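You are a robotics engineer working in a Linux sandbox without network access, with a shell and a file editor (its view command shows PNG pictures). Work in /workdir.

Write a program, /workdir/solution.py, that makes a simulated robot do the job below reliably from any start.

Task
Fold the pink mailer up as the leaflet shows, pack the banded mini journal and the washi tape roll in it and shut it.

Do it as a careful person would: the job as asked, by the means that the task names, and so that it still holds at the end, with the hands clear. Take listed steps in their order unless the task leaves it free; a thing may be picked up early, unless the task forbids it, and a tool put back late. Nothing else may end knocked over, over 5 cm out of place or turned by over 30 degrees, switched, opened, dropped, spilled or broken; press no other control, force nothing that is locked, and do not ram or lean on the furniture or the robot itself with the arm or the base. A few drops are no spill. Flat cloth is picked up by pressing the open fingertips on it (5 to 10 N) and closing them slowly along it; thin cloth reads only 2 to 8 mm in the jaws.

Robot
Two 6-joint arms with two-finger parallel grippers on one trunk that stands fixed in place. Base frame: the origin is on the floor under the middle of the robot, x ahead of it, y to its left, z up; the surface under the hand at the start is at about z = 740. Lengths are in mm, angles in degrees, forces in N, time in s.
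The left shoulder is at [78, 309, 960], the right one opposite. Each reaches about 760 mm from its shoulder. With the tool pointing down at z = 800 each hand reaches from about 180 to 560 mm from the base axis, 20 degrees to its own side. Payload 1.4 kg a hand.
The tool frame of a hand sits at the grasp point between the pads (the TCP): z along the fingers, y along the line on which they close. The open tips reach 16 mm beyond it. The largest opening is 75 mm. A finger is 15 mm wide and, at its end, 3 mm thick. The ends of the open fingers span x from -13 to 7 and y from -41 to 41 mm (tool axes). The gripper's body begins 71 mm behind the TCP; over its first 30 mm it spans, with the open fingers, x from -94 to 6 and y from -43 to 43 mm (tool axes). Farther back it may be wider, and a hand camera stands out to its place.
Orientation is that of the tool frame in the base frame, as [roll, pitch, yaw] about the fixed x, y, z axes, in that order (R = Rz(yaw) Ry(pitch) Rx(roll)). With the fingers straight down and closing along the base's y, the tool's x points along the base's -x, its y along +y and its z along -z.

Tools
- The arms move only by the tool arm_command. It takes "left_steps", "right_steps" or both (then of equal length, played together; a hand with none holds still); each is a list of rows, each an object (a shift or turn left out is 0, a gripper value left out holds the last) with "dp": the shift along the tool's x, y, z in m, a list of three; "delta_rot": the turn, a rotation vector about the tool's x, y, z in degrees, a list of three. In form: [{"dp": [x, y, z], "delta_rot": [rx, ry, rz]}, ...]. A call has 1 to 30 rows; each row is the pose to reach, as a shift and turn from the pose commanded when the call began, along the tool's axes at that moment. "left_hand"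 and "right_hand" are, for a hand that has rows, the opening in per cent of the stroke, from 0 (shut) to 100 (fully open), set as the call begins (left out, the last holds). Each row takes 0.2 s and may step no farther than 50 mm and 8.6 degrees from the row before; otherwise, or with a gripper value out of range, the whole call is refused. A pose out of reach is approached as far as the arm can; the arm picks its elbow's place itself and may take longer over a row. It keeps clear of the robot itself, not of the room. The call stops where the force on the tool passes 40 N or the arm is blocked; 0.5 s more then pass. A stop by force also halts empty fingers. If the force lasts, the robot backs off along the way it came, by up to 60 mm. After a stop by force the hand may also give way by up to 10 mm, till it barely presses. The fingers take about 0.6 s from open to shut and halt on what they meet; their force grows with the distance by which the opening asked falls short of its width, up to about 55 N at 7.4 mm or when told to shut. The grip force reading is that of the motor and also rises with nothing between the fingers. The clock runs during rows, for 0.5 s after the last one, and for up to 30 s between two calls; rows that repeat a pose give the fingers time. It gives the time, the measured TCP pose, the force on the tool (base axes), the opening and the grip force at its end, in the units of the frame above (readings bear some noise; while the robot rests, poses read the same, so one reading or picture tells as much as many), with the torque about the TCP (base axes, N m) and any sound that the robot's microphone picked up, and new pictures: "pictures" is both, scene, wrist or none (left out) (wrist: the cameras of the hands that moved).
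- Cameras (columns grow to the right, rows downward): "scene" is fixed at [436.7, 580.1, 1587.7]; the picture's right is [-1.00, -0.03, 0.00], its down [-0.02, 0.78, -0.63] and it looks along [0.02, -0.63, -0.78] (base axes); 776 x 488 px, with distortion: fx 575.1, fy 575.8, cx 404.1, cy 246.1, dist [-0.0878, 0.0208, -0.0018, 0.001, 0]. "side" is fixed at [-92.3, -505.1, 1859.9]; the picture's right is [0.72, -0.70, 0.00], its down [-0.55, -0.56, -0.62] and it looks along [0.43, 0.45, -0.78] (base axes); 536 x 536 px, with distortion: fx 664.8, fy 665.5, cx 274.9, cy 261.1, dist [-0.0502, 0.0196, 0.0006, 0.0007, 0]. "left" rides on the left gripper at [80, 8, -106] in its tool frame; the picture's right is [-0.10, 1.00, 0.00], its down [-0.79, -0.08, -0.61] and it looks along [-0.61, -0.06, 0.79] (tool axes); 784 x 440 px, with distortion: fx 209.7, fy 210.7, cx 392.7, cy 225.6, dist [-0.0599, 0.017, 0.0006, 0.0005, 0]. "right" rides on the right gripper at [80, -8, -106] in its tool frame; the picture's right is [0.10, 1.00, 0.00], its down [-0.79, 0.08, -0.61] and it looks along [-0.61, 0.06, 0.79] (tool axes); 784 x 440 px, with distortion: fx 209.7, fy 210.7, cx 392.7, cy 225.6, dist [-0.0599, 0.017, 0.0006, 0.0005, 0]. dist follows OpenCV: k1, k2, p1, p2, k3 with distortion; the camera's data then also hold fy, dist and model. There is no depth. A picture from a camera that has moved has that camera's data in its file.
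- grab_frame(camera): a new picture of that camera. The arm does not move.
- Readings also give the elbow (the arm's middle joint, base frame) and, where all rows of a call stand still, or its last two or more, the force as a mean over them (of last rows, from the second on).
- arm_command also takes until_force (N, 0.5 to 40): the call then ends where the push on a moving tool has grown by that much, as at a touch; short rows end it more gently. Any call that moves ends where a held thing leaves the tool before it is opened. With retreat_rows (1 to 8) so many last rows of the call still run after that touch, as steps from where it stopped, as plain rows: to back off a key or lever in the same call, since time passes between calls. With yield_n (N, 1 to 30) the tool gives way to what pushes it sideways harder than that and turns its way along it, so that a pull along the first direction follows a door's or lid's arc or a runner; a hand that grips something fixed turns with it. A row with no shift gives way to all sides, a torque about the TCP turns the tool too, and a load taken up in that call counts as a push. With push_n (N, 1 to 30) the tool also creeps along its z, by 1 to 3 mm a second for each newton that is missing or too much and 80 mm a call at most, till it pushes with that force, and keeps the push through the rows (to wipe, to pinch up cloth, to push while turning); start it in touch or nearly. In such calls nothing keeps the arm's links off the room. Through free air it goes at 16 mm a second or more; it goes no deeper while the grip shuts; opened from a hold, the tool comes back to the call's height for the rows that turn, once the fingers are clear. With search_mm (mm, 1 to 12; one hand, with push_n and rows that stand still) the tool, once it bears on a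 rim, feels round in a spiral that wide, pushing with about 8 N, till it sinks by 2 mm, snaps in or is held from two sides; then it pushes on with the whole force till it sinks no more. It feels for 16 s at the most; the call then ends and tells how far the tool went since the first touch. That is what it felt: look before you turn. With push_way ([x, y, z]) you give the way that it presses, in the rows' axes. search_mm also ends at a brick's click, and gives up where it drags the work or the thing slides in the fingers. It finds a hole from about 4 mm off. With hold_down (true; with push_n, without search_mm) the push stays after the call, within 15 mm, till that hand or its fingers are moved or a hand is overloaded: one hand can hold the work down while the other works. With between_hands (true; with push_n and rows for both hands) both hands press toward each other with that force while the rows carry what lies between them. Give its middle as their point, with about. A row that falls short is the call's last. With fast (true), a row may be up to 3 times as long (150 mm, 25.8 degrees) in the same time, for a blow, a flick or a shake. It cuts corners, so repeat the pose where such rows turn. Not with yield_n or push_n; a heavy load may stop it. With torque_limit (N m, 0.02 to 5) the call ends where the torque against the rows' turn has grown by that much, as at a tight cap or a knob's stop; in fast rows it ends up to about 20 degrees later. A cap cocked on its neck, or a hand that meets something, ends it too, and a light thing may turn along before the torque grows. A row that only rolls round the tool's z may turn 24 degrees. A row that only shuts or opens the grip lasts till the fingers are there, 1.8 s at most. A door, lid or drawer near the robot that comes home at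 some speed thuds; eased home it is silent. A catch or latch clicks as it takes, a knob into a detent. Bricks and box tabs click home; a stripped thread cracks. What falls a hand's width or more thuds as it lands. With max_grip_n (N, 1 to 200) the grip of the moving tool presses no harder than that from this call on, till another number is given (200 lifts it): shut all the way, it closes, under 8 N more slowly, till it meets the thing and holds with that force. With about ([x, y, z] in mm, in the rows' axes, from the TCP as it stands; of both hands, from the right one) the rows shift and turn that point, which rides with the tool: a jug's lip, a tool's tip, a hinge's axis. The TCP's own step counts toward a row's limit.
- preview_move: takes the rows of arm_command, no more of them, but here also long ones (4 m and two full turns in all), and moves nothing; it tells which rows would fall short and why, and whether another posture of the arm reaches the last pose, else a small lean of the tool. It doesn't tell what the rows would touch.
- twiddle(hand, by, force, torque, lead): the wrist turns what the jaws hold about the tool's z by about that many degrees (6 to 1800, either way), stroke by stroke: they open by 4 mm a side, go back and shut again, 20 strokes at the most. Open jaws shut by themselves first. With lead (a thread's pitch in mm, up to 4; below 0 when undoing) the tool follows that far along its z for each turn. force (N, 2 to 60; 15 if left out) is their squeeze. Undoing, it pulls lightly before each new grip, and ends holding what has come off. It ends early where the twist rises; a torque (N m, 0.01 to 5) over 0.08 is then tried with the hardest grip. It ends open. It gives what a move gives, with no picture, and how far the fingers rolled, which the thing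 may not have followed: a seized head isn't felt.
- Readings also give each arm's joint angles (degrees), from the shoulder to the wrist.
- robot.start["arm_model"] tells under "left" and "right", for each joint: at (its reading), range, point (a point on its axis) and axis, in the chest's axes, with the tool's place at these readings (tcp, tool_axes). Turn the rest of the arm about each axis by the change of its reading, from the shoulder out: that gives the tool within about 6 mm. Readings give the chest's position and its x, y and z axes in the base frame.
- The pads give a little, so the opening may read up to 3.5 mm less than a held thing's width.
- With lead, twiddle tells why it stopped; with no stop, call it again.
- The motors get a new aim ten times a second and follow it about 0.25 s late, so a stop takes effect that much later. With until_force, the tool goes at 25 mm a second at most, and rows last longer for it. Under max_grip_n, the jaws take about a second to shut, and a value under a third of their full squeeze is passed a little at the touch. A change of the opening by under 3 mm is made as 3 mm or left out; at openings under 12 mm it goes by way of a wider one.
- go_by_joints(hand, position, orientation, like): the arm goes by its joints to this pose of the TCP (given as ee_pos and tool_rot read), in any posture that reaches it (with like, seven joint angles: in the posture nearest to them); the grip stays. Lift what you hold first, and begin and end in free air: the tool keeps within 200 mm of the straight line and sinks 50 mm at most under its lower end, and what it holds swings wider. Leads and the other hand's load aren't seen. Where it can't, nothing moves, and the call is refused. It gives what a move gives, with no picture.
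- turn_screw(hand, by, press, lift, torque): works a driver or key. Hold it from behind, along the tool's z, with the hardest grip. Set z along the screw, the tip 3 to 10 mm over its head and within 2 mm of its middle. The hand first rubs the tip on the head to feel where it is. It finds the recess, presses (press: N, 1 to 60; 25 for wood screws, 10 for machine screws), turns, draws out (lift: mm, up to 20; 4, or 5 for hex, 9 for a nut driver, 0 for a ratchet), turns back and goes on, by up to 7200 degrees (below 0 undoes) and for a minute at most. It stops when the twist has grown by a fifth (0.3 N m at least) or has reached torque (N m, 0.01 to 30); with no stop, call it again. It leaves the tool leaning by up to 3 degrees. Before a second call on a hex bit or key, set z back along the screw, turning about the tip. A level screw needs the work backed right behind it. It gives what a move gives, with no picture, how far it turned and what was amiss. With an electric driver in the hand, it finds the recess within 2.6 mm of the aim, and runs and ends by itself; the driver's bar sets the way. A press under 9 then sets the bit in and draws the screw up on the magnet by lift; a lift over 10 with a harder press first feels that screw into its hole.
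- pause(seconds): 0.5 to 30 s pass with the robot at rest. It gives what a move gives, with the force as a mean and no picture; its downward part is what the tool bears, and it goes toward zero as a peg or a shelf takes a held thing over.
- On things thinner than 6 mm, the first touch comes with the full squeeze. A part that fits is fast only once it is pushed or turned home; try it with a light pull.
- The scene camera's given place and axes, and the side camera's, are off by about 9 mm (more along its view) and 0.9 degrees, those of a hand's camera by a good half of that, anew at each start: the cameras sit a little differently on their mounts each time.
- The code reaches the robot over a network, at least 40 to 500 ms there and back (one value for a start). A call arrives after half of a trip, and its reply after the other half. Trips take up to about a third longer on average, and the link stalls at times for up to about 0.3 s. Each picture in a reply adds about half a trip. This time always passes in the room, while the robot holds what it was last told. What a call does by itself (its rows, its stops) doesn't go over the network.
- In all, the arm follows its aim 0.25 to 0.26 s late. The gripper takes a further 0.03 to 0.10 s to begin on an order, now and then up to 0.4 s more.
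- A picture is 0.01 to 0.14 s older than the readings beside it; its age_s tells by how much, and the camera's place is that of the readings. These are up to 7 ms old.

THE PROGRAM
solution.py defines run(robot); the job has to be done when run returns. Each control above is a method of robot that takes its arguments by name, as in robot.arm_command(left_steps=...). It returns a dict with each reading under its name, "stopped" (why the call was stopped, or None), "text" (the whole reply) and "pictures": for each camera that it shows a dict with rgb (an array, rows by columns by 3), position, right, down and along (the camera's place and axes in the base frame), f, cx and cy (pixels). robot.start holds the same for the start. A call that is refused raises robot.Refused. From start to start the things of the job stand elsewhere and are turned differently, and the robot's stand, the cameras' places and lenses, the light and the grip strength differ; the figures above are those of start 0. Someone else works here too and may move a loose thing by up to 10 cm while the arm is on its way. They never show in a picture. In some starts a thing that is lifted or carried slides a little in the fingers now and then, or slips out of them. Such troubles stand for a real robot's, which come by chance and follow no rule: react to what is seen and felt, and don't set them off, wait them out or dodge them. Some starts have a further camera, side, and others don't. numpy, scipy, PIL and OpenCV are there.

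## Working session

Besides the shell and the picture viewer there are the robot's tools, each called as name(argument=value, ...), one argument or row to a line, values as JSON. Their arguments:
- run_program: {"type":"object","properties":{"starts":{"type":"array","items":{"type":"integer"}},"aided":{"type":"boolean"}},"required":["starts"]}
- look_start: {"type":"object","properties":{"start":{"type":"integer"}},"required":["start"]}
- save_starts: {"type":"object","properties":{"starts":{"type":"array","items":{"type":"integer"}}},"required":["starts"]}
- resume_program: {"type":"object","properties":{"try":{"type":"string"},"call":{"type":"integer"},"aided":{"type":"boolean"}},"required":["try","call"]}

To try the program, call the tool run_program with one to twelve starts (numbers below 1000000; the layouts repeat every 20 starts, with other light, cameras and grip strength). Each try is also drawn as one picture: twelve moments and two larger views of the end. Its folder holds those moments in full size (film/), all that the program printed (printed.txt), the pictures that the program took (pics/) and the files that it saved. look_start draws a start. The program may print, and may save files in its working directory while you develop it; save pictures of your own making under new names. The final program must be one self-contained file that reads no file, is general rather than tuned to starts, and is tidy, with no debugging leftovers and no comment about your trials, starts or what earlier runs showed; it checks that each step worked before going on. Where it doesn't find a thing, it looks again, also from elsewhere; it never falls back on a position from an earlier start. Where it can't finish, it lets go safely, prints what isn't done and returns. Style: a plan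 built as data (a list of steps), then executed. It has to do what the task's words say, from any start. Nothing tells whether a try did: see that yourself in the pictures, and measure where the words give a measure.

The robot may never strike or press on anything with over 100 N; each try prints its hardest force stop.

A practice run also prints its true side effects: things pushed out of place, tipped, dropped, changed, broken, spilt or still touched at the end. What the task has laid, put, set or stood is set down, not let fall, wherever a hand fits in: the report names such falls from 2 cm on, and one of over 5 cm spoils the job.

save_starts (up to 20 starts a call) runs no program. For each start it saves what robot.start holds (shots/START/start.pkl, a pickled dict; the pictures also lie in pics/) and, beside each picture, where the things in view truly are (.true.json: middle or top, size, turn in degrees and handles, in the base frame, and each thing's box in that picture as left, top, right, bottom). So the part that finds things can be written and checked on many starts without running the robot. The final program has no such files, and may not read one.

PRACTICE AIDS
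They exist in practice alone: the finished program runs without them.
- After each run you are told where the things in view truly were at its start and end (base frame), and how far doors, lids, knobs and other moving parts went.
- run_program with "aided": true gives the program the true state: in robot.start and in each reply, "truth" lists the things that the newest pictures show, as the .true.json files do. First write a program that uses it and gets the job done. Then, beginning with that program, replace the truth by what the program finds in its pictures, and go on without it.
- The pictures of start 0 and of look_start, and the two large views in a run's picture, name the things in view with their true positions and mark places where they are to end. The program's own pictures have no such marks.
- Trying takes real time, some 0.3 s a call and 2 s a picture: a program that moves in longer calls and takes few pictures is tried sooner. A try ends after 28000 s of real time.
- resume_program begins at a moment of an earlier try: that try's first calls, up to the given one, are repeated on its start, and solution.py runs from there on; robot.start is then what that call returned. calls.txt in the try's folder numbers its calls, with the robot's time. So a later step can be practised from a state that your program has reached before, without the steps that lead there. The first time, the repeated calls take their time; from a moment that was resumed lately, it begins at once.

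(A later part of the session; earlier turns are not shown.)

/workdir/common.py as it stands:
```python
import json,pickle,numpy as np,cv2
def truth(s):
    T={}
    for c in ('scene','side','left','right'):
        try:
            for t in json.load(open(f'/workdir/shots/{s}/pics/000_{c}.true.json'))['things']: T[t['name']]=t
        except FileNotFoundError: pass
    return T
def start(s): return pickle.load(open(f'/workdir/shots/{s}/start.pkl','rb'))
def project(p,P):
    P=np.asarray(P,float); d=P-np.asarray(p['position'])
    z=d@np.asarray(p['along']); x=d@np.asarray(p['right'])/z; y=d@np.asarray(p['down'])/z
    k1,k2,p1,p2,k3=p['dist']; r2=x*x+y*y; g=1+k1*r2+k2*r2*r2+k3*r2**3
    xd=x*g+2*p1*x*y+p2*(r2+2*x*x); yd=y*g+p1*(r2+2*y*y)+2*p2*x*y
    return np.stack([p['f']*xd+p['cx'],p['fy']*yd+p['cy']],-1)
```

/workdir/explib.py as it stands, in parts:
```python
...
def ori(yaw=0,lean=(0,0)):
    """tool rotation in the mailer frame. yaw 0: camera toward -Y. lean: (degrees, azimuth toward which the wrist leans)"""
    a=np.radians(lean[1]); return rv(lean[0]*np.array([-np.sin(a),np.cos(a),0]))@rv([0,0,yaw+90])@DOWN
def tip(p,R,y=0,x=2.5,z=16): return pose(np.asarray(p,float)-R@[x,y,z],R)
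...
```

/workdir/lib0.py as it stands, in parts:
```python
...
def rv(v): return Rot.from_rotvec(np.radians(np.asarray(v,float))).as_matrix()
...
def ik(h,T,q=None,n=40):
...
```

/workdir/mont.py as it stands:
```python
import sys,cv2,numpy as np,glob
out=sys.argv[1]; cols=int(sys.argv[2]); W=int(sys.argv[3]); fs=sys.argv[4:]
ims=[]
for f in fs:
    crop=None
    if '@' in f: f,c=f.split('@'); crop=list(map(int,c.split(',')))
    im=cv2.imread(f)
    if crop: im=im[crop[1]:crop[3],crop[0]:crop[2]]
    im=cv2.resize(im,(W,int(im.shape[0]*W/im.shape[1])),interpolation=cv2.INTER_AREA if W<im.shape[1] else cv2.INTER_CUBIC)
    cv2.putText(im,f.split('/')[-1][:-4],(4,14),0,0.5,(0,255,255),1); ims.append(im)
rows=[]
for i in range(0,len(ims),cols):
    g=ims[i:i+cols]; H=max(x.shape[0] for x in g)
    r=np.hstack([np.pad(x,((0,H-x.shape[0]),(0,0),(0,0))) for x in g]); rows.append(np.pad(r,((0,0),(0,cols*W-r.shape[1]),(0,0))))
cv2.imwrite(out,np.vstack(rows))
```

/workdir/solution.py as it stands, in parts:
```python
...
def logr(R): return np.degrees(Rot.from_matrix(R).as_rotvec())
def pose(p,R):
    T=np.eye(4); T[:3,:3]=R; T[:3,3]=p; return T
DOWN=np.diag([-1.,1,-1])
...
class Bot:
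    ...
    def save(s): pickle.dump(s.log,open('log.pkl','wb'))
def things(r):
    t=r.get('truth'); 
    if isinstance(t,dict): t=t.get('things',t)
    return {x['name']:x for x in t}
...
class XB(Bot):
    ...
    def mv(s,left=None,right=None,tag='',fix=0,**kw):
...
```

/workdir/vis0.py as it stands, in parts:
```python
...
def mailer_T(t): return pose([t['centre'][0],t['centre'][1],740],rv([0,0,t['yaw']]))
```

```bash
cd /workdir; cat lib0.py vis0.py explib.py > xl.py; cat > t1.py <<'E'
from xl import *
M=mailer_T({'centre':[389,71],'yaw':-109})
def wallpose(th,R90,x=-30,r=35):
    R=rv([-(th-90),0,0])@R90
    return tip([x,-51.5-r*np.cos(np.radians(th)),1.5+r*np.sin(np.radians(th))],R)
for h,yaw,lean in (('left',-90,(25,180)),('left',-90,(0,180)),('left',90,(25,180)),('left',90,(45,180)),('right',90,(25,0)),('right',90,(40,0)),('right',-90,(45,0))):
    print(h,yaw,lean); q=None
    for th in (90,60,40,90,110,130,150,160):
        q,e,a=ik(h,M@wallpose(th,ori(yaw,lean)),q,100); print('  ',th,q.round(),round(e),round(a))
E
python3 t1.py
```

```text
left -90 (25, 180)
   90 [ 27.  27. 117.  33.  65. -82.] 0 0
   60 [ 30.  12. 155. -21.  71. -80.] 0 0
   40 [ 34.  37. 172. -83.  77. -80.] 0 0
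   90 [ 27.  27. 117.  33.  65. -82.] 0 0
   110 [ 25.  47.  86.  65.  63. -83.] 0 0
   130 [ 24.  77.  36.  88.  62. -85.] 68 17
   150 [ 24.  79.  36.  88.  60. -83.] 113 46
   160 [ 23.  81.  36.  88.  59. -82.] 105 54
left -90 (0, 180)
   90 [ 40.  31. 110.  39.  90. -69.] 0 0
   60 [ 48.  17. 146. -10. 104. -64.] 0 0
   40 [ 56.  31. 162. -57. 117. -64.] 0 0
   90 [ 40.  31. 110.  39.  90. -69.] 0 0
   110 [ 36.  51.  79.  69.  84. -74.] 0 0
   130 [ 34.  85.  16.  88.  81. -78.] 107 28
   150 [ 33.  82.  27.  85.  78. -83.] 128 55
   160 [ 32.  83.  27.  83.  78. -85.] 122 64
left 90 (25, 180)
   90 [ 12.  34. 116.  33.  65.  83.] 0 0
   60 [ 10.  24. 149. -19.  61.  81.] 0 0
   40 [  8.  42. 163. -71.  56.  81.] 0 0
   90 [ 12.  34. 116.  33.  65.  83.] 0 0
   110 [13. 50. 90. 62. 67. 84.] 0 0
   130 [14. 72. 56. 88. 68. 86.] 20 6
   150 [14. 89. 22. 88. 68. 91.] 117 44
   160 [14. 88. 27. 87. 68. 92.] 131 59
left 90 (45, 180)
   90 [  5.  46. 111.  37.  47.  71.] 0 0
   60 [  2.  39. 136.  -7.  39.  66.] 0 0
   40 [ -0.  47. 148. -46.  32.  66.] 0 0
   90 [  5.  46. 111.  37.  47.  71.] 0 0
   110 [ 7. 57. 90. 63. 50. 75.] 0 0
   130 [ 8. 73. 65. 88. 53. 79.] 2 1
   150 [ 8. 97. 18. 88. 53. 86.] 114 40
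   160 [ 8. 93. 26. 88. 53. 91.] 117 49
right 90 (25, 0)
   90 [ 54.  48.  81.  27.  83. -16.] 0 0
   60 [ 67.  46.  93.  11. 115. -17.] 0 0
   40 [ 75.  53.  94.  -0. 136. -22.] 0 0
   90 [ 54.  48.  81.  27.  83. -16.] 0 0
   110 [ 46.  57.  66.  41.  63. -17.] 0 0
   130 [ 39.  77.  35.  64.  44. -21.] 0 0
   150 [ 35.  85.  30.  70.  28. -23.] 25 4
   160 [ 34.  88.  30.  71.  20. -23.] 37 7
right 90 (40, 0)
   90 [ 52.  40. 103.  -1.  78. -15.] 0 0
   60 [ 66.  40. 113. -18. 109. -24.] 0 0
   40 [ 74.  49. 114. -34. 128. -36.] 0 0
   90 [ 52.  40. 103.  -1.  78. -15.] 0 0
   110 [ 44.  46.  93.   9.  58. -10.] 0 0
   130 [37. 58. 78. 20. 40. -7.] 0 0
   150 [33. 74. 58. 33. 23. -4.] 0 0
   160 [32. 84. 45. 42. 15. -3.] 0 0
right -90 (45, 0)
   90 [ 46.  43. 127. -33.  73. 118.] 34 44
   60 [ 57.  46. 133. -51. 100. 118.] 23 31
   40 [ 64.  55. 133. -67. 117. 118.] 13 18
   90 [ 46.  43. 127. -33.  73. 118.] 34 44
   110 [ 40.  47. 120. -23.  55. 118.] 39 51
   130 [ 35.  55. 112. -15.  38. 118.] 44 57
   150 [ 32.  64. 102. -10.  22. 118.] 49 65
   160 [ 31.  69.  98.  -8.  15. 118.] 53 70
```

```bash
cd /workdir; cat > e7.py <<'E'
def run(robot):
    b=XB(robot,M=mailer_T({'centre':[389,71],'yaw':-109}),cmd=None)
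    log=pickle.load(open('/workdir/runs/013_start0/log.pkl','rb')); b.cmd=log[-1][1]
    Rl=ori(-90,(25,180))
    b.mv(left=[tip([-50,-77,100],Rl),tip([-230,-20,200],Rl)],quiet=True)
    R90=ori(90,(32,0))
    def wp(th,r=35,x=30,tool=None):
        R=rv([-((tool or th)-90),0,0])@R90
        return tip([x,-51.5-r*np.cos(np.radians(th)),1.5+r*np.sin(np.radians(th))],R,x=6)
    def ang():
        return things(b.last).get('pink mailer front wall',{}).get('now',40)
    cur=30
    b.mv(right=wp(60,130),right_hand=60,quiet=True)
    for A,wait in ((90,0),(90,30),(120,0),(150,0),(150,30)):
        t0=max(cur,45)
        b.mv(right=wp(cur+3,75,tool=t0),fix=1,quiet=True,right_hand=50)
        b.mv(right=wp(cur+3,37,tool=t0),step=10,quiet=True)
        b.mv(right=wp(t0,35),right_hand=0,max_grip_n=200,hold=5,step=3,quiet=True)
        path=[(wp(a),[0,0,-5]) for a in np.linspace(t0,A,8)]
        b.mv(right=path,pictures='wrist',tag='A%d'%A,astep=4); print('    tq',b.M[:3,:3].T@b.last['right_torque']*100)
        if wait: robot.pause(seconds=wait)
        back=A*0.6
        b.mv(right=[(wp(a),[0,0,-3]) for a in np.linspace(A,back,5)],quiet=True,astep=5); print('    tq',b.M[:3,:3].T@b.last['right_torque']*100)
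        b.mv(right=[wp(back,37)]*3+[wp(back,80)],right_hand=70,pictures='wrist',quiet=True,step=10)
        cur=ang(); b.M=mailer_T(things(b.last)['pink mailer'])
    b.save()
E
cat xl.py e7.py > solution.py
```

```text
(no output)
```

resume_program(
  try="013_start0",
  call=28,
  aided=true,
)

```text
start 0: the program ran to its end; ended at 241 s after 39 calls; force stops 0; side effects: none; picture: runs/015_start0/film.png
truly, at the start (base frame, mm): pink mailer middle [390.0, 70.0, 741.0], turned -108.0 degrees; banded mini journal middle [508.0, -229.0, 752.0], turned -5.0 degrees; pink mailer inside top [394.0, 69.0, 743.0], turned -108.0 degrees; washi tape roll middle [495.0, -323.0, 752.0], turned 171.0 degrees; order board middle [503.0, -269.0, 742.0], turned -9.0 degrees; pink mailer right inner wall middle [333.0, -102.0, 741.0], turned to -0.0 degrees (shut 90.0, open 0.0); pink mailer right wall top middle [343.0, -72.0, 741.0], turned to -0.0 degrees (shut 90.0, open 0.0); pink mailer right back ear middle [431.0, -57.0, 741.0], turned to 0.0 degrees (shut 90.0, open 0.0); pink mailer right outer wall middle [353.0, -42.0, 741.0], turned to -0.0 degrees (shut 90.0, open 0.0); pink mailer right lid wing middle [511.0, -73.0, 741.0], turned to 0.0 degrees (shut 90.0, open 0.0); pink mailer right front ear middle [281.0, -7.0, 741.0], turned to -0.0 degrees (shut 90.0, open 0.0); pink mailer left front ear middle [349.0, 197.0, 741.0], turned to -0.0 degrees (shut 90.0, open 0.0); pink mailer back wall middle [467.0, 45.0, 741.0], turned to -0.0 degrees (shut 90.0, open 0.0); pink mailer left inner wall middle [447.0, 242.0, 741.0], turned to -0.0 degrees (shut 90.0, open 0.0); pink mailer lid middle [542.0, 20.0, 741.0], turned to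 -0.0 degrees (shut 90.0, open 0.0); pink mailer left wall top middle [437.0, 212.0, 741.0], turned to -0.0 degrees (shut 90.0, open 0.0)
truly, at the end (base frame, mm): pink mailer middle [426.0, 81.0, 742.0], turned -104.0 degrees; banded mini journal middle [508.0, -229.0, 752.0], turned -5.0 degrees; pink mailer inside top [429.0, 80.0, 743.0], turned -104.0 degrees; washi tape roll middle [495.0, -323.0, 752.0], turned 171.0 degrees; pink mailer front wall middle [374.0, 95.0, 770.0], turned to 86.0 degrees (shut 90.0, open 0.0); pink mailer right front ear middle [345.0, -9.0, 769.0], turned to -7.4 degrees (shut 90.0, open 0.0); pink mailer right outer wall middle [397.0, -32.0, 742.0], turned to 0.5 degrees (shut 90.0, open 0.0); pink mailer right wall top middle [389.0, -64.0, 742.0], turned to 0.0 degrees (shut 90.0, open 0.0); pink mailer left front ear middle [397.0, 199.0, 769.0], turned to -7.4 degrees (shut 90.0, open 0.0); pink mailer back wall middle [504.0, 62.0, 742.0], turned to -0.0 degrees (shut 90.0, open 0.0); pink mailer right inner wall middle [381.0, -94.0, 742.0], turned to -0.0 degrees (shut 90.0, open 0.0); pink mailer right back ear middle [476.0, -42.0, 742.0], turned to 0.6 degrees (shut 90.0, open 0.0); pink mailer left outer wall middle [455.0, 195.0, 742.0], turned to 0.4 degrees (shut 90.0, open 0.0); pink mailer left inner wall middle [470.0, 257.0, 742.0], turned to -0.0 degrees (shut 90.0, open 0.0); pink mailer left wall top middle [462.0, 227.0, 742.0], turned to 0.0 degrees (shut 90.0, open 0.0); pink mailer left back ear middle [529.0, 166.0, 742.0], turned to 0.4 degrees (shut 90.0, open 0.0)
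truly, parts that move: pink mailer right inner wall turns from 90 (shut) to 0 (open) degrees: -0 at the start, -0 to -0 on the way, -0 at the end; pink mailer right wall top turns from 90 (shut) to 0 (open) degrees: -0 at the start, -0.1 to -0 on the way, 0 at the end; pink mailer right back ear turns from 90 (shut) to 0 (open) degrees: 0 at the start, 0 to 0.6 on the way, 0.6 at the end; pink mailer right outer wall turns from 90 (shut) to 0 (open) degrees: -0 at the start, -0 to 0.6 on the way, 0.5 at the end; pink mailer right lid wing turns from 90 (shut) to 0 (open) degrees: 0 at the start, 0 to 0.6 on the way, 0.6 at the end; pink mailer right front ear turns from 90 (shut) to 0 (open) degrees: -0 at the start, -18.2 to -0 on the way, -7.4 at the end; pink mailer left front ear turns from 90 (shut) to 0 (open) degrees: -0 at the start, -18.2 to -0 on the way, -7.4 at the end; pink mailer back wall turns from 90 (shut) to 0 (open) degrees: -0 at the start, -0.1 to 0.9 on the way, -0 at the end
UNREACH left [-234.5  -20.   215.6] [  -4.    31.7   69.1   88.    67.1 -115.1] 6.5224496242754455 1.550678412341725
  !!  right hand out of reach, approached as far as the arm can: row 3 (row 3: the arm would meet the robot's body; short by 10.0 mm and 2.0 degrees)
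  !!  right hand out of reach, approached as far as the arm can: row 1 (row 1: the arm would meet the robot's body; short by 13.0 mm and 0.0 degrees)
7 A90 r err [-0.5  7.6 14.4] F [ 0.7 -0.6  4.5] w 2.0  
      fw=85 box [-1.4 13.3] yaw 1 z 741 tilt 0
    tq [31.9 -0.6  1. ]
    tq [11.8 -9.7  3. ]
      fw=42 box [-2. 12.] yaw 1 z 741 tilt 0
14 A90 r err [-2.8  1.4  0.8] F [-3.2  0.4  1.9] w 2.6  
      fw=89 box [-4.1  2.9] yaw 1 z 742 tilt 0
    tq [21.  19.4  4. ]
    tq [  7.2 -12.4   1. ]
      fw=51 box [-3.8  1.9] yaw 1 z 742 tilt 0
21 A120 r err [ 1.2  2.2 -3.1] F [ 2.1 -2.3  4.6] w 2.6  
      fw=120 box [-0.9  2.9] yaw 1 z 741 tilt 0
    tq [ 4.5 26.5 -3. ]
    tq [  3.5 -38.7  -6. ]
      fw=62 box [-0.9  2.9] yaw 1 z 742 tilt 0
UNREACH right [33.4 -6.7 27.4] [ 29.2  94.2  13.8  87.8  26.5 -35.1] 2.11864347170959 1.2454552386754805
28 A150 r err [-13.8  12.8  14.3] F [-0.5 -2.2 11.1] w 2.9  
      fw=142 lfe=-8 rfe=-8 box [-7.1  3.2] yaw 0 z 743 tilt 1
    tq [ 71.6 -50.2  28. ]
UNREACH right [33.4 -6.7 27.4] [ 29.2  94.2  13.8  87.8  26.5 -35.1] 2.1186434717095852 1.2454552386754563
    tq [ -0.5 -27.2   4. ]
      fw=77 lfe=-4 rfe=-4 box [-8.2  7. ] yaw 1 z 742 tilt 0
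UNREACH right [33.4 -6.7 27.4] [ 29.3  87.6  26.7  80.6  26.7 -34.8] 5.217629264792552 6.154544614402252
35 A150 r err [-0.7  3.3 12.4] F [ 2.3 -3.5  7.7] w 2.6  
      fw=142 lfe=-10 rfe=-10 box [ 4.5 -5. ] yaw -1 z 742 tilt 0
    tq [ 45.5 -34.4  19. ]
UNREACH right [33.4 -6.7 27.4] [ 29.3  87.6  26.7  80.6  26.7 -34.8] 5.217629264790721 6.154544614401064
    tq [  6.3 -11.8  -5. ]
      fw=86 lfe=-7 rfe=-7 box [-5.5  8.9] yaw 1 z 742 tilt 0
```

```bash
cd /workdir
sed -i 's/for A,wait in .*/for A,wait in ((110,0),(110,1),(110,1),(110,2),(110,4),(110,8)):/; s/if wait: robot.pause(seconds=wait)/for k in range(wait): robot.pause(seconds=30)/; s/back=A\*0.6/back=min(A-10,cur+25)/; s/; print(.    tq.*//; s/\[-230,-20,200\]/[-200,-20,150]/' e7.py; cat xl.py e7.py > solution.py
```

```text
(no output)
```

resume_program(
  try="013_start0",
  call=28,
  aided=true,
)

```text
start 0: the program ran to its end; ended at 683 s after 60 calls; force stops 0; side effects: none; picture: runs/016_start0/film.png
truly, at the start (base frame, mm): pink mailer middle [390.0, 70.0, 741.0], turned -108.0 degrees; banded mini journal middle [508.0, -229.0, 752.0], turned -5.0 degrees; pink mailer inside top [394.0, 69.0, 743.0], turned -108.0 degrees; washi tape roll middle [495.0, -323.0, 752.0], turned 171.0 degrees; order board middle [503.0, -269.0, 742.0], turned -9.0 degrees; pink mailer right inner wall middle [333.0, -102.0, 741.0], turned to -0.0 degrees (shut 90.0, open 0.0); pink mailer right wall top middle [343.0, -72.0, 741.0], turned to -0.0 degrees (shut 90.0, open 0.0); pink mailer right back ear middle [431.0, -57.0, 741.0], turned to 0.0 degrees (shut 90.0, open 0.0); pink mailer right outer wall middle [353.0, -42.0, 741.0], turned to -0.0 degrees (shut 90.0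, open 0.0); pink mailer right lid wing middle [511.0, -73.0, 741.0], turned to 0.0 degrees (shut 90.0, open 0.0); pink mailer right front ear middle [281.0, -7.0, 741.0], turned to -0.0 degrees (shut 90.0, open 0.0); pink mailer left front ear middle [349.0, 197.0, 741.0], turned to -0.0 degrees (shut 90.0, open 0.0); pink mailer back wall middle [467.0, 45.0, 741.0], turned to -0.0 degrees (shut 90.0, open 0.0); pink mailer left inner wall middle [447.0, 242.0, 741.0], turned to -0.0 degrees (shut 90.0, open 0.0); pink mailer lid middle [542.0, 20.0, 741.0], turned to -0.0 degrees (shut 90.0, open 0.0); pink mailer left wall top middle [437.0, 212.0, 741.0], turned to -0.0 degrees (shut 90.0, open 0.0)
truly, at the end (base frame, mm): pink mailer middle [423.0, 76.0, 742.0], turned -104.0 degrees; banded mini journal middle [508.0, -229.0, 752.0], turned -5.0 degrees; pink mailer inside top [427.0, 75.0, 743.0], turned -104.0 degrees; washi tape roll middle [495.0, -323.0, 752.0], turned 171.0 degrees; pink mailer front wall middle [362.0, 92.0, 768.0], turned to 65.0 degrees (shut 90.0, open 0.0); pink mailer right front ear middle [335.0, -12.0, 767.0], turned to 0.0 degrees (shut 90.0, open 0.0); pink mailer right outer wall middle [394.0, -38.0, 742.0], turned to 0.1 degrees (shut 90.0, open 0.0); pink mailer right wall top middle [386.0, -69.0, 742.0], turned to -0.1 degrees (shut 90.0, open 0.0); pink mailer left front ear middle [389.0, 196.0, 767.0], turned to 0.0 degrees (shut 90.0, open 0.0); pink mailer left inner wall middle [469.0, 252.0, 742.0], turned to -0.0 degrees (shut 90.0, open 0.0); pink mailer back wall middle [502.0, 56.0, 741.0], turned to 0.0 degrees (shut 90.0, open 0.0); pink mailer left wall top middle [461.0, 221.0, 742.0], turned to -0.0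 degrees (shut 90.0, open 0.0); pink mailer right back ear middle [473.0, -48.0, 742.0], turned to 0.3 degrees (shut 90.0, open 0.0); pink mailer right inner wall middle [378.0, -100.0, 742.0], turned to -0.0 degrees (shut 90.0, open 0.0); pink mailer left outer wall middle [453.0, 190.0, 742.0], turned to 0.0 degrees (shut 90.0, open 0.0); pink mailer left back ear middle [527.0, 160.0, 742.0], turned to 0.1 degrees (shut 90.0, open 0.0)
truly, parts that move: pink mailer right inner wall turns from 90 (shut) to 0 (open) degrees: -0 at the start, -0.1 to -0 on the way, -0 at the end; pink mailer right wall top turns from 90 (shut) to 0 (open) degrees: -0 at the start, -0.1 to -0 on the way, -0.1 at the end; pink mailer right back ear turns from 90 (shut) to 0 (open) degrees: 0 at the start, 0 to 0.5 on the way, 0.3 at the end; pink mailer right outer wall turns from 90 (shut) to 0 (open) degrees: -0 at the start, -0 to 0.6 on the way, 0.1 at the end; pink mailer right lid wing turns from 90 (shut) to 0 (open) degrees: 0 at the start, 0 to 0 on the way, 0 at the end; pink mailer right front ear turns from 90 (shut) to 0 (open) degrees: -0 at the start, -0 to -0 on the way, 0 at the end; pink mailer left front ear turns from 90 (shut) to 0 (open) degrees: -0 at the start, -0 to -0 on the way, 0 at the end; pink mailer back wall turns from 90 (shut) to 0 (open) degrees: -0 at the start, -0 to 0.2 on the way, 0 at the end
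  !!  right hand out of reach, approached as far as the arm can: row 3 (row 3: the arm would meet the robot's body; short by 10.0 mm and 2.0 degrees)
  !!  right hand out of reach, approached as far as the arm can: row 1 (row 1: the arm would meet the robot's body; short by 13.0 mm and 0.0 degrees)
7 A110 r err [-0.8 13.6 14.5] F [-1.6  3.1  6.3] w 2.0  
      fw=105 box [-0.5 13.6] yaw 1 z 741 tilt 0
      fw=54 box [-2.6 10.7] yaw 0 z 742 tilt 0
14 A110 r err [-1.6  0.9 -1.1] F [ 3.2 -2.1  7. ] w 2.6  
      fw=109 box [-1.9  2.5] yaw 1 z 742 tilt 0
      fw=64 box [-1.9  2.5] yaw 1 z 741 tilt 0
21 A110 r err [-0.3  2.3 -0.7] F [ 4.8 -2.8  4.4] w 2.6  
      fw=110 box [-2.8  2.2] yaw 1 z 741 tilt 0
      fw=65 box [-1.2  3.8] yaw 1 z 742 tilt 0
28 A110 r err [-1.7  1.2  2.6] F [ 5.2 -3.3  7.2] w 2.3  
      fw=109 box [-2.5  1.3] yaw 1 z 741 tilt 0
      fw=65 box [-2.4  4.5] yaw 1 z 742 tilt 0
35 A110 r err [-3.5  1.7  2.9] F [ 1.4 -0.9  4.3] w 2.3  
      fw=109 box [-2.5  1.4] yaw 1 z 741 tilt 0
      fw=65 box [-3.3  4.3] yaw 1 z 742 tilt 0
42 A110 r err [-2.2  3.5  3.1] F [ 4.  -0.9  5.9] w 2.3  
      fw=110 box [-3.   3.3] yaw 0 z 741 tilt 0
      fw=65 box [-3.5  5.3] yaw 1 z 742 tilt 0
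```

```bash
cd /workdir
cat lay.py; ls v; python3 - <<'E'
from common import *
import numpy as np
for s in range(20):
    t=truth(s); m=t['pink mailer']; b=t.get('order board'); j=t.get('banded mini journal'); w=t.get('washi tape roll')
    print(s,np.round(m['centre'][:2]),m['yaw'],'| board',b and (np.round(b['centre'][:2]),b['yaw']),'|',j and np.round(j['centre'][:2]),w and np.round(w['centre'][:2]),[k for k in t if 'mailer' not in k and k not in('order board','banded mini journal','washi tape roll')])
E
```

```text
from common import *
exec(open('lib0.py').read())
S=0.36; xs=np.arange(800,0,-1/S); ys=np.arange(600,-480,-1/S); Y,X=np.meshgrid(ys,xs); out=[]
for s in range(20):
    T=truth(s); d=start(s); p=d['pictures']['side' if s not in (10,13) else 'scene']
    uv=project(p,np.stack([X,Y,X*0+741],-1)).astype(np.float32); im=cv2.remap(p['rgb'],uv[...,0],uv[...,1],cv2.INTER_LINEAR)[...,::-1].copy()
    px=lambda x,y:(int((600-y)*S),int((800-x)*S))
    for y in (300,-300): cv2.circle(im,px(60,y),4,(0,0,255),-1); cv2.circle(im,px(60,y),int(534*S),(0,0,255),1)
    cv2.putText(im,str(s),(5,20),0,0.6,(255,0,0),2); out.append(im)
    m=T['pink mailer']; M=np.linalg.inv(pose(m['centre'],rv([0,0,m['yaw']])))
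    j=np.array(T['banded mini journal']['centre']); t=np.array(T['washi tape roll']['centre']); u=(j-t)/np.linalg.norm(j-t); v=np.array([-u[1],u[0],0]); c=j-40*u
    C=np.array([(M@np.r_[c+a*90*u+b*50*v,1])[:2] for a in (-1,1) for b in (-1,1)]); print(s,m['centre'][:2],m['yaw'],'board minX',C[C[:,0].argmin()].round(),'centre',(M@np.r_[c,1])[:2].round())
cv2.imwrite('v/m.png',np.vstack([np.hstack(out[i:i+4]) for i in range(0,20,4)]))
all0.png
all1.png
all2.png
all3.png
blank.png
blank_raw.png
leaf.png
m.png
m2.png
0 [390.  70.] -108.0 | board (array([ 503., -269.]), -9.0) | [ 508. -229.] [ 495. -323.] []
1 [373. 236.] -127.0 | board None | [ 391. -109.] [ 473. -158.] []
2 [291. 130.] -55.0 | board None | [ 221. -142.] [ 298. -198.] []
3 [379. -17.] -102.0 | board (array([ 386., -323.]), 96.0) | [ 346. -327.] [ 440. -317.] []
4 [291.  92.] -105.0 | board None | [ 354. -211.] [ 361. -305.] []
5 [305. 217.] -126.0 | board None | [ 369. -140.] [ 275. -148.] []
6 [235. 214.] -99.0 | board None | [ 289. -144.] [342. -66.] []
7 [325. 184.] -60.0 | board None | [ 488. -197.] [ 501. -103.] []
8 [328. 178.] -75.0 | board (array([ 376., -148.]), 172.0) | [ 370. -188.] [383. -94.] []
9 [312. 171.] -74.0 | board None | [ 383. -154.] [445. -81.] []
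10 [364. 108.] -19.0 | board None | [519. -88.] [ 603. -133.] []
11 [382.  48.] -107.0 | board (array([ 373., -224.]), -76.0) | [ 411. -214.] [ 319. -238.] []
12 [401. 212.] -120.0 | board None | [ 343. -159.] [400. -84.] []
13 [341. 152.] -84.0 | board (array([ 338., -198.]), -95.0) | [ 378. -201.] [ 283. -193.] []
14 [407. 151.] -72.0 | board (array([ 536., -109.]), 128.0) | [ 505. -134.] [580. -75.] []
15 [297. 228.] -97.0 | board (array([ 331., -131.]), -25.0) | [347. -95.] [ 307. -181.] []
16 [428. 204.] -94.0 | board (array([ 386., -109.]), -142.0) | [ 411. -140.] [353. -65.] []
17 [381. 169.] -66.0 | board (array([ 385., -158.]), 179.0) | [ 385. -198.] [ 386. -103.] []
18 [335. 160.] -117.0 | board (array([ 456., -123.]), 112.0) | [ 419. -138.] [ 507. -102.] []
19 [260. 226.] -88.0 | board (array([258., -75.]), 79.0) | [219. -68.] [312. -86.] []
```

```bash
cd /workdir; python3 lay.py >/dev/null
```

```text
(no output)
```

View /workdir/v/m.png

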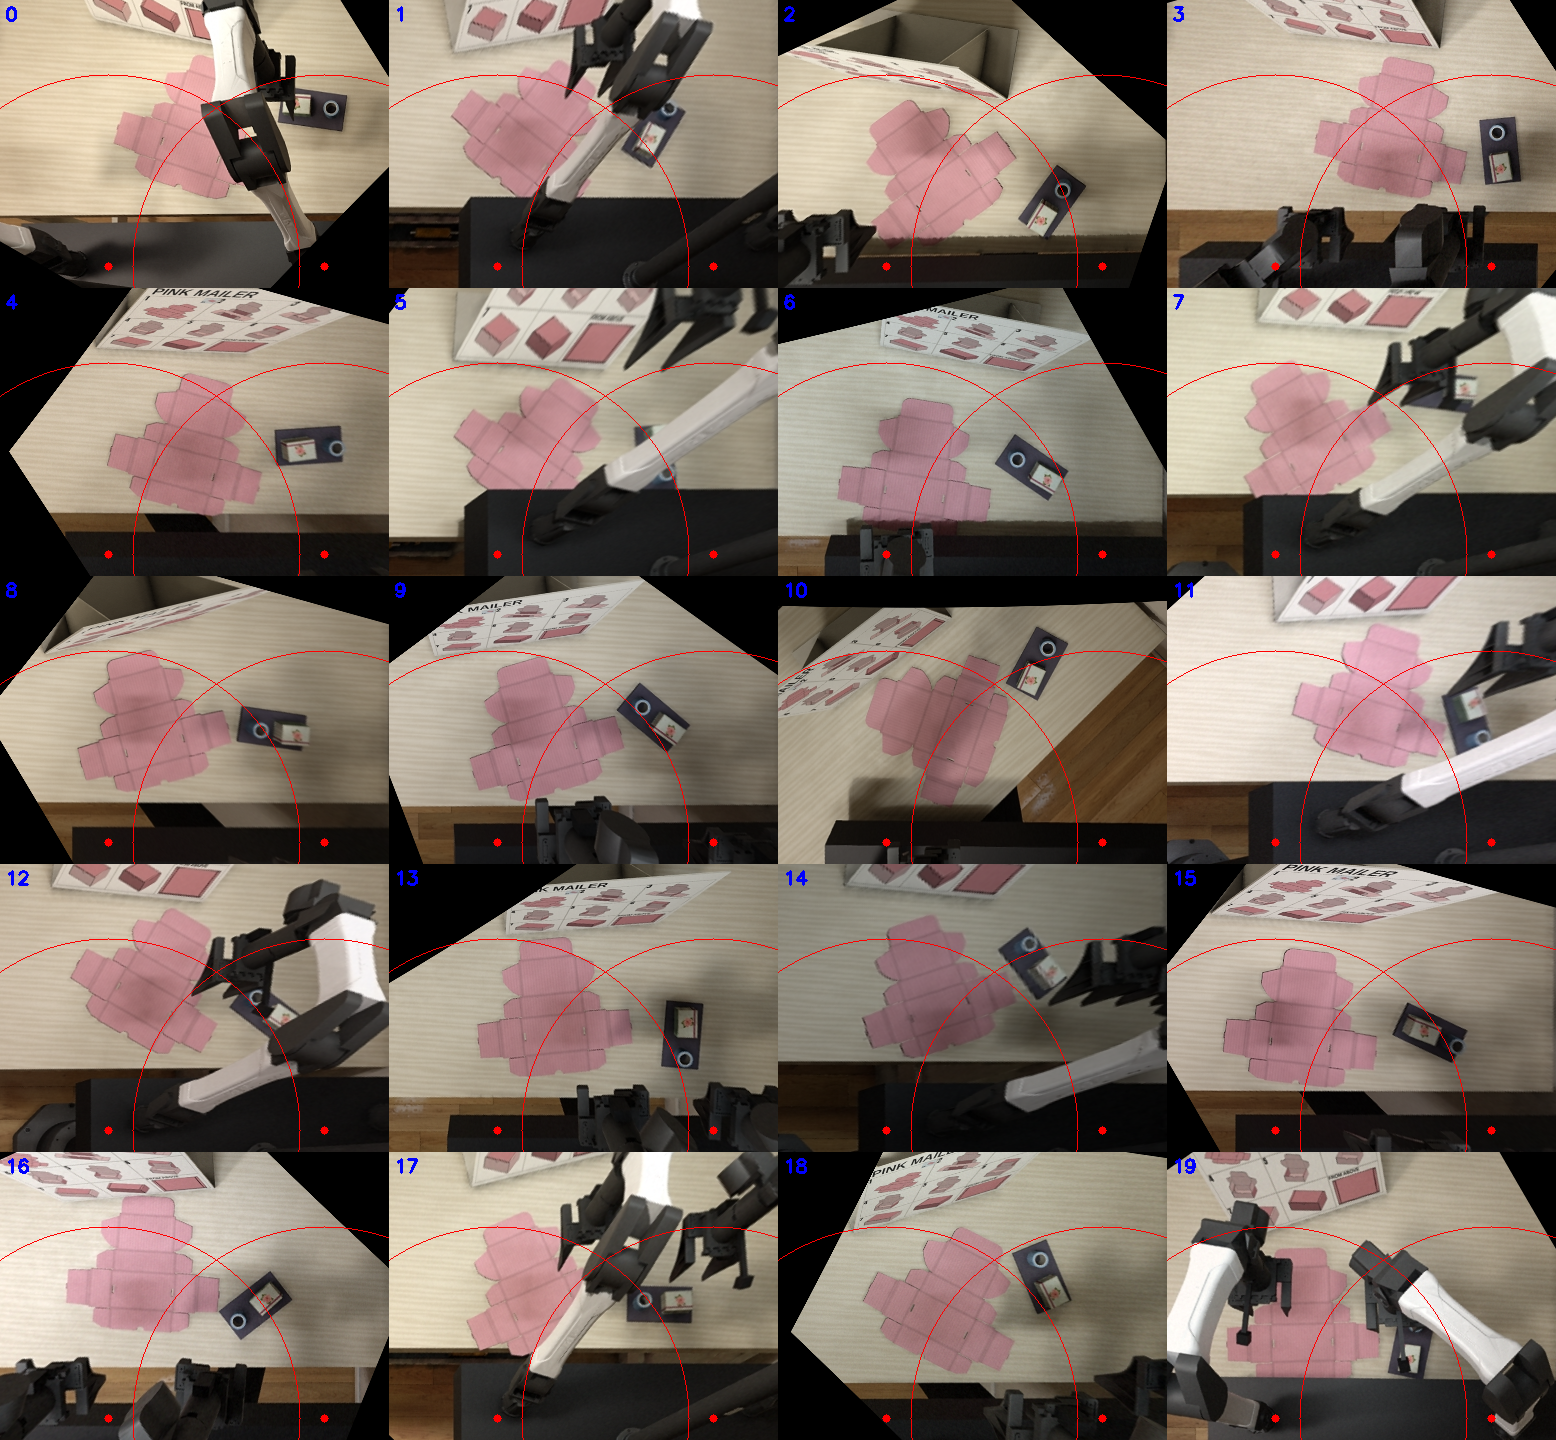

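```bash
cd /workdir
cat > e8.py <<'E'
def run(robot):
    b=Bot(robot,'down')
    def pv(h,Ts):
        Ci=np.linalg.inv(b.cmd[h]); rows=[{'dp':((Ci@T)[:3,3]/1000).tolist(),'delta_rot':logr((Ci@T)[:3,:3]).tolist()} for T in Ts]
        return robot.preview_move(**{h+'_steps':rows})
    R=DOWN
    r=pv('left',[pose([300,100,800],R),pose([60,100,800],R)]); print(r)
    for name,R in (('cam in',DOWN),('cam left',rv([0,0,-90])@DOWN)):
      for y in (0,300):
        for z in (680,760,800,850,900,950):
            r=pv('left',[pose([330,y,z],R),pose([40,y,z],R)]); print(name,y,z,[v for k,v in r.items() if 'text'==k][0][:200].replace('\n',' | '))
E
cat xl.py e8.py > solution.py
```

```text
(no output)
```

run_program(
  starts=[0],
)

```text
start 0: the program ran to its end; ended at 9 s after 25 calls; force stops 0; side effects: none; picture: runs/017_start0/film.png
truly, at the start (base frame, mm): pink mailer middle [390.0, 70.0, 741.0], turned -108.0 degrees; banded mini journal middle [508.0, -229.0, 752.0], turned -5.0 degrees; pink mailer inside top [394.0, 69.0, 743.0], turned -108.0 degrees; washi tape roll middle [495.0, -323.0, 752.0], turned 171.0 degrees; order board middle [503.0, -269.0, 742.0], turned -9.0 degrees; pink mailer right inner wall middle [333.0, -102.0, 741.0], turned to -0.0 degrees (shut 90.0, open 0.0); pink mailer right wall top middle [343.0, -72.0, 741.0], turned to -0.0 degrees (shut 90.0, open 0.0); pink mailer right back ear middle [431.0, -57.0, 741.0], turned to 0.0 degrees (shut 90.0, open 0.0); pink mailer right outer wall middle [353.0, -42.0, 741.0], turned to -0.0 degrees (shut 90.0, open 0.0); pink mailer right lid wing middle [511.0, -73.0, 741.0], turned to 0.0 degrees (shut 90.0, open 0.0); pink mailer right front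 ear middle [281.0, -7.0, 741.0], turned to -0.0 degrees (shut 90.0, open 0.0); pink mailer left front ear middle [349.0, 197.0, 741.0], turned to -0.0 degrees (shut 90.0, open 0.0); pink mailer back wall middle [467.0, 45.0, 741.0], turned to -0.0 degrees (shut 90.0, open 0.0); pink mailer left inner wall middle [447.0, 242.0, 741.0], turned to -0.0 degrees (shut 90.0, open 0.0); pink mailer lid middle [542.0, 20.0, 741.0], turned to -0.0 degrees (shut 90.0, open 0.0); pink mailer left wall top middle [437.0, 212.0, 741.0], turned to -0.0 degrees (shut 90.0, open 0.0)
truly, at the end (base frame, mm): pink mailer middle [390.0, 70.0, 741.0], turned -108.0 degrees; banded mini journal middle [508.0, -229.0, 752.0], turned -5.0 degrees; pink mailer inside top [394.0, 69.0, 743.0], turned -108.0 degrees; washi tape roll middle [495.0, -323.0, 752.0], turned 171.0 degrees; order board middle [503.0, -269.0, 742.0], turned -9.0 degrees; pink mailer right inner wall middle [333.0, -102.0, 741.0], turned to -0.0 degrees (shut 90.0, open 0.0); pink mailer right wall top middle [343.0, -72.0, 741.0], turned to -0.0 degrees (shut 90.0, open 0.0); pink mailer right back ear middle [431.0, -57.0, 741.0], turned to 0.0 degrees (shut 90.0, open 0.0); pink mailer right outer wall middle [353.0, -42.0, 741.0], turned to -0.0 degrees (shut 90.0, open 0.0); pink mailer right lid wing middle [511.0, -73.0, 741.0], turned to 0.0 degrees (shut 90.0, open 0.0); pink mailer right front ear middle [281.0, -7.0, 741.0], turned to -0.0 degrees (shut 90.0, open 0.0); pink mailer left front ear middle [349.0, 197.0, 741.0], turned to -0.0 degrees (shut 90.0, open 0.0); pink mailer back wall middle [467.0, 45.0, 741.0], turned to -0.0 degrees (shut 90.0, open 0.0); pink mailer left inner wall middle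 [447.0, 242.0, 741.0], turned to -0.0 degrees (shut 90.0, open 0.0); pink mailer lid middle [542.0, 20.0, 741.0], turned to -0.0 degrees (shut 90.0, open 0.0); pink mailer left wall top middle [437.0, 212.0, 741.0], turned to -0.0 degrees (shut 90.0, open 0.0)
truly, parts that move: pink mailer right inner wall turns from 90 (shut) to 0 (open) degrees: -0 at the start, -0 to -0 on the way, -0 at the end; pink mailer right wall top turns from 90 (shut) to 0 (open) degrees: -0 at the start, -0 to -0 on the way, -0 at the end; pink mailer right back ear turns from 90 (shut) to 0 (open) degrees: 0 at the start, 0 to 0 on the way, 0 at the end; pink mailer right outer wall turns from 90 (shut) to 0 (open) degrees: -0 at the start, -0 to -0 on the way, -0 at the end; pink mailer right lid wing turns from 90 (shut) to 0 (open) degrees: 0 at the start, 0 to 0 on the way, 0 at the end; pink mailer right front ear turns from 90 (shut) to 0 (open) degrees: -0 at the start, -0 to -0 on the way, -0 at the end; pink mailer left front ear turns from 90 (shut) to 0 (open) degrees: -0 at the start, -0 to -0 on the way, -0 at the end; pink mailer back wall turns from 90 (shut) to 0 (open) degrees: -0 at the start, -0 to -0 on the way, -0 at the end
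; short by 176.0 mm and 0.0 degrees; no clear posture reaches the last pose from here)
cam in 300 950 left hand would fall short: row 2 (row 2: the arm would meet the robot's body; short by 126.0 mm and 0.0 degrees; no clear posture reaches the last pose from here)
cam left 0 680 left hand would fall short: row 2 (row 2: the arm would meet the robot's body; short by 151.0 mm and 0.0 degrees; no clear posture reaches the last pose from here)
cam left 0 760 left hand would fall short: row 2 (row 2: the arm would meet the robot's body; short by 186.0 mm and 0.0 degrees; no clear posture reaches the last pose from here)
cam left 0 800 left hand would fall short: row 2 (row 2: the arm would meet the robot's body; short by 186.0 mm and 0.0 degrees; no clear posture reaches the last pose from here)
cam left 0 850 left hand would fall short: row 2 (row 2: the arm would meet the robot's body; short by 168.0 mm and 0.0 degrees; no clear posture reaches the last pose from here)
cam left 0 900 left hand would fall short: row 2 (row 2: the arm would meet the robot's body; short by 11.0 mm and 0.0 degrees; no clear posture reaches the last pose from here; it does with the tool turned by [0.0,
cam left 0 950 left hand would fall short: row 2 (row 2: the arm would meet the robot's body; short by 11.0 mm and 0.0 degrees; no clear posture reaches the last pose from here; it does with the tool turned by [0.0,
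cam left 300 680 left hand would fall short: row 2 (row 2: the arm would meet the robot's body; short by 151.0 mm and 0.0 degrees; no clear posture reaches the last pose from here)
cam left 300 760 left hand would fall short: row 2 (row 2: the arm would meet the robot's body; short by 186.0 mm and 0.0 degrees; no clear posture reaches the last pose from here)
cam left 300 800 left hand would fall short: row 2 (row 2: the arm would meet the robot's body; short by 186.0 mm and 0.0 degrees; no clear posture reaches the last pose from here)
cam left 300 850 left hand would fall short: row 2 (row 2: the arm would meet the robot's body; short by 167.0 mm and 0.0 degrees; no clear posture reaches the last pose from here)
cam left 300 900 left hand would fall short: row 2 (row 2: the arm would meet the robot's body; short by 149.0 mm and 0.0 degrees; no clear posture reaches the last pose from here)
cam left 300 950 left hand would fall short: row 2 (row 2: the arm would meet the robot's body; short by 134.0 mm and 0.0 degrees; no clear posture reaches the last pose from here)
```

```bash
cd /workdir; head -14 runs/017_start0/printed.txt | cut -c1-330 | sed 's/left hand would fall short: row 2 (row 2: //; s/; no clear.*//'; python3 mont.py v/m.png 3 520 shots/3/pics/000_scene.png shots/10/pics/000_scene.png shots/13/pics/000_scene.png shots/2/pics/000_scene.png shots/19/pics/000_scene.png shots/16/pics/000_scene.png 2>&1 | tail -1; ls shots/3/pics
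```

```text
{'stopped': None, 'text': "the arm would meet the robot's body; short by 111.0 mm and 0.0 degrees
cam in 0 680 the arm would meet the robot's body; short by 227.0 mm and 0.0 degrees
cam in 0 760 the arm would meet the robot's body; short by 213.0 mm and 0.0 degrees
cam in 0 800 the arm would meet the robot's body; short by 130.0 mm and 0.0 degrees
cam in 0 850 the arm would meet the robot's body; short by 130.0 mm and 0.0 degrees
cam in 0 900 the arm would meet the robot's body; short by 47.0 mm and 0.0 degrees
cam in 0 950 the arm would meet the robot's body; short by 47.0 mm and 0.0 degrees
cam in 300 680 the arm would meet the robot's body; short by 226.0 mm and 0.0 degrees
cam in 300 760 the arm would meet the robot's body; short by 166.0 mm and 0.0 degrees
cam in 300 800 the arm would meet the robot's body; short by 173.0 mm and 0.0 degrees
cam in 300 850 the arm would meet the robot's body; short by 188.0 mm and 0.0 degrees
cam in 300 900 the arm would meet the robot's body; short by 176.0 mm and 0.0 degrees
cam in 300 950 the arm would meet the robot's body; short by 126.0 mm and 0.0 degrees
cam left 0 680 the arm would meet the robot's body; short by 151.0 mm and 0.0 degrees
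000_left.json
000_left.png
000_left.true.json
000_right.json
000_right.png
000_right.true.json
000_scene.json
000_scene.png
000_scene.true.json
000_side.json
000_side.png
000_side.true.json
```

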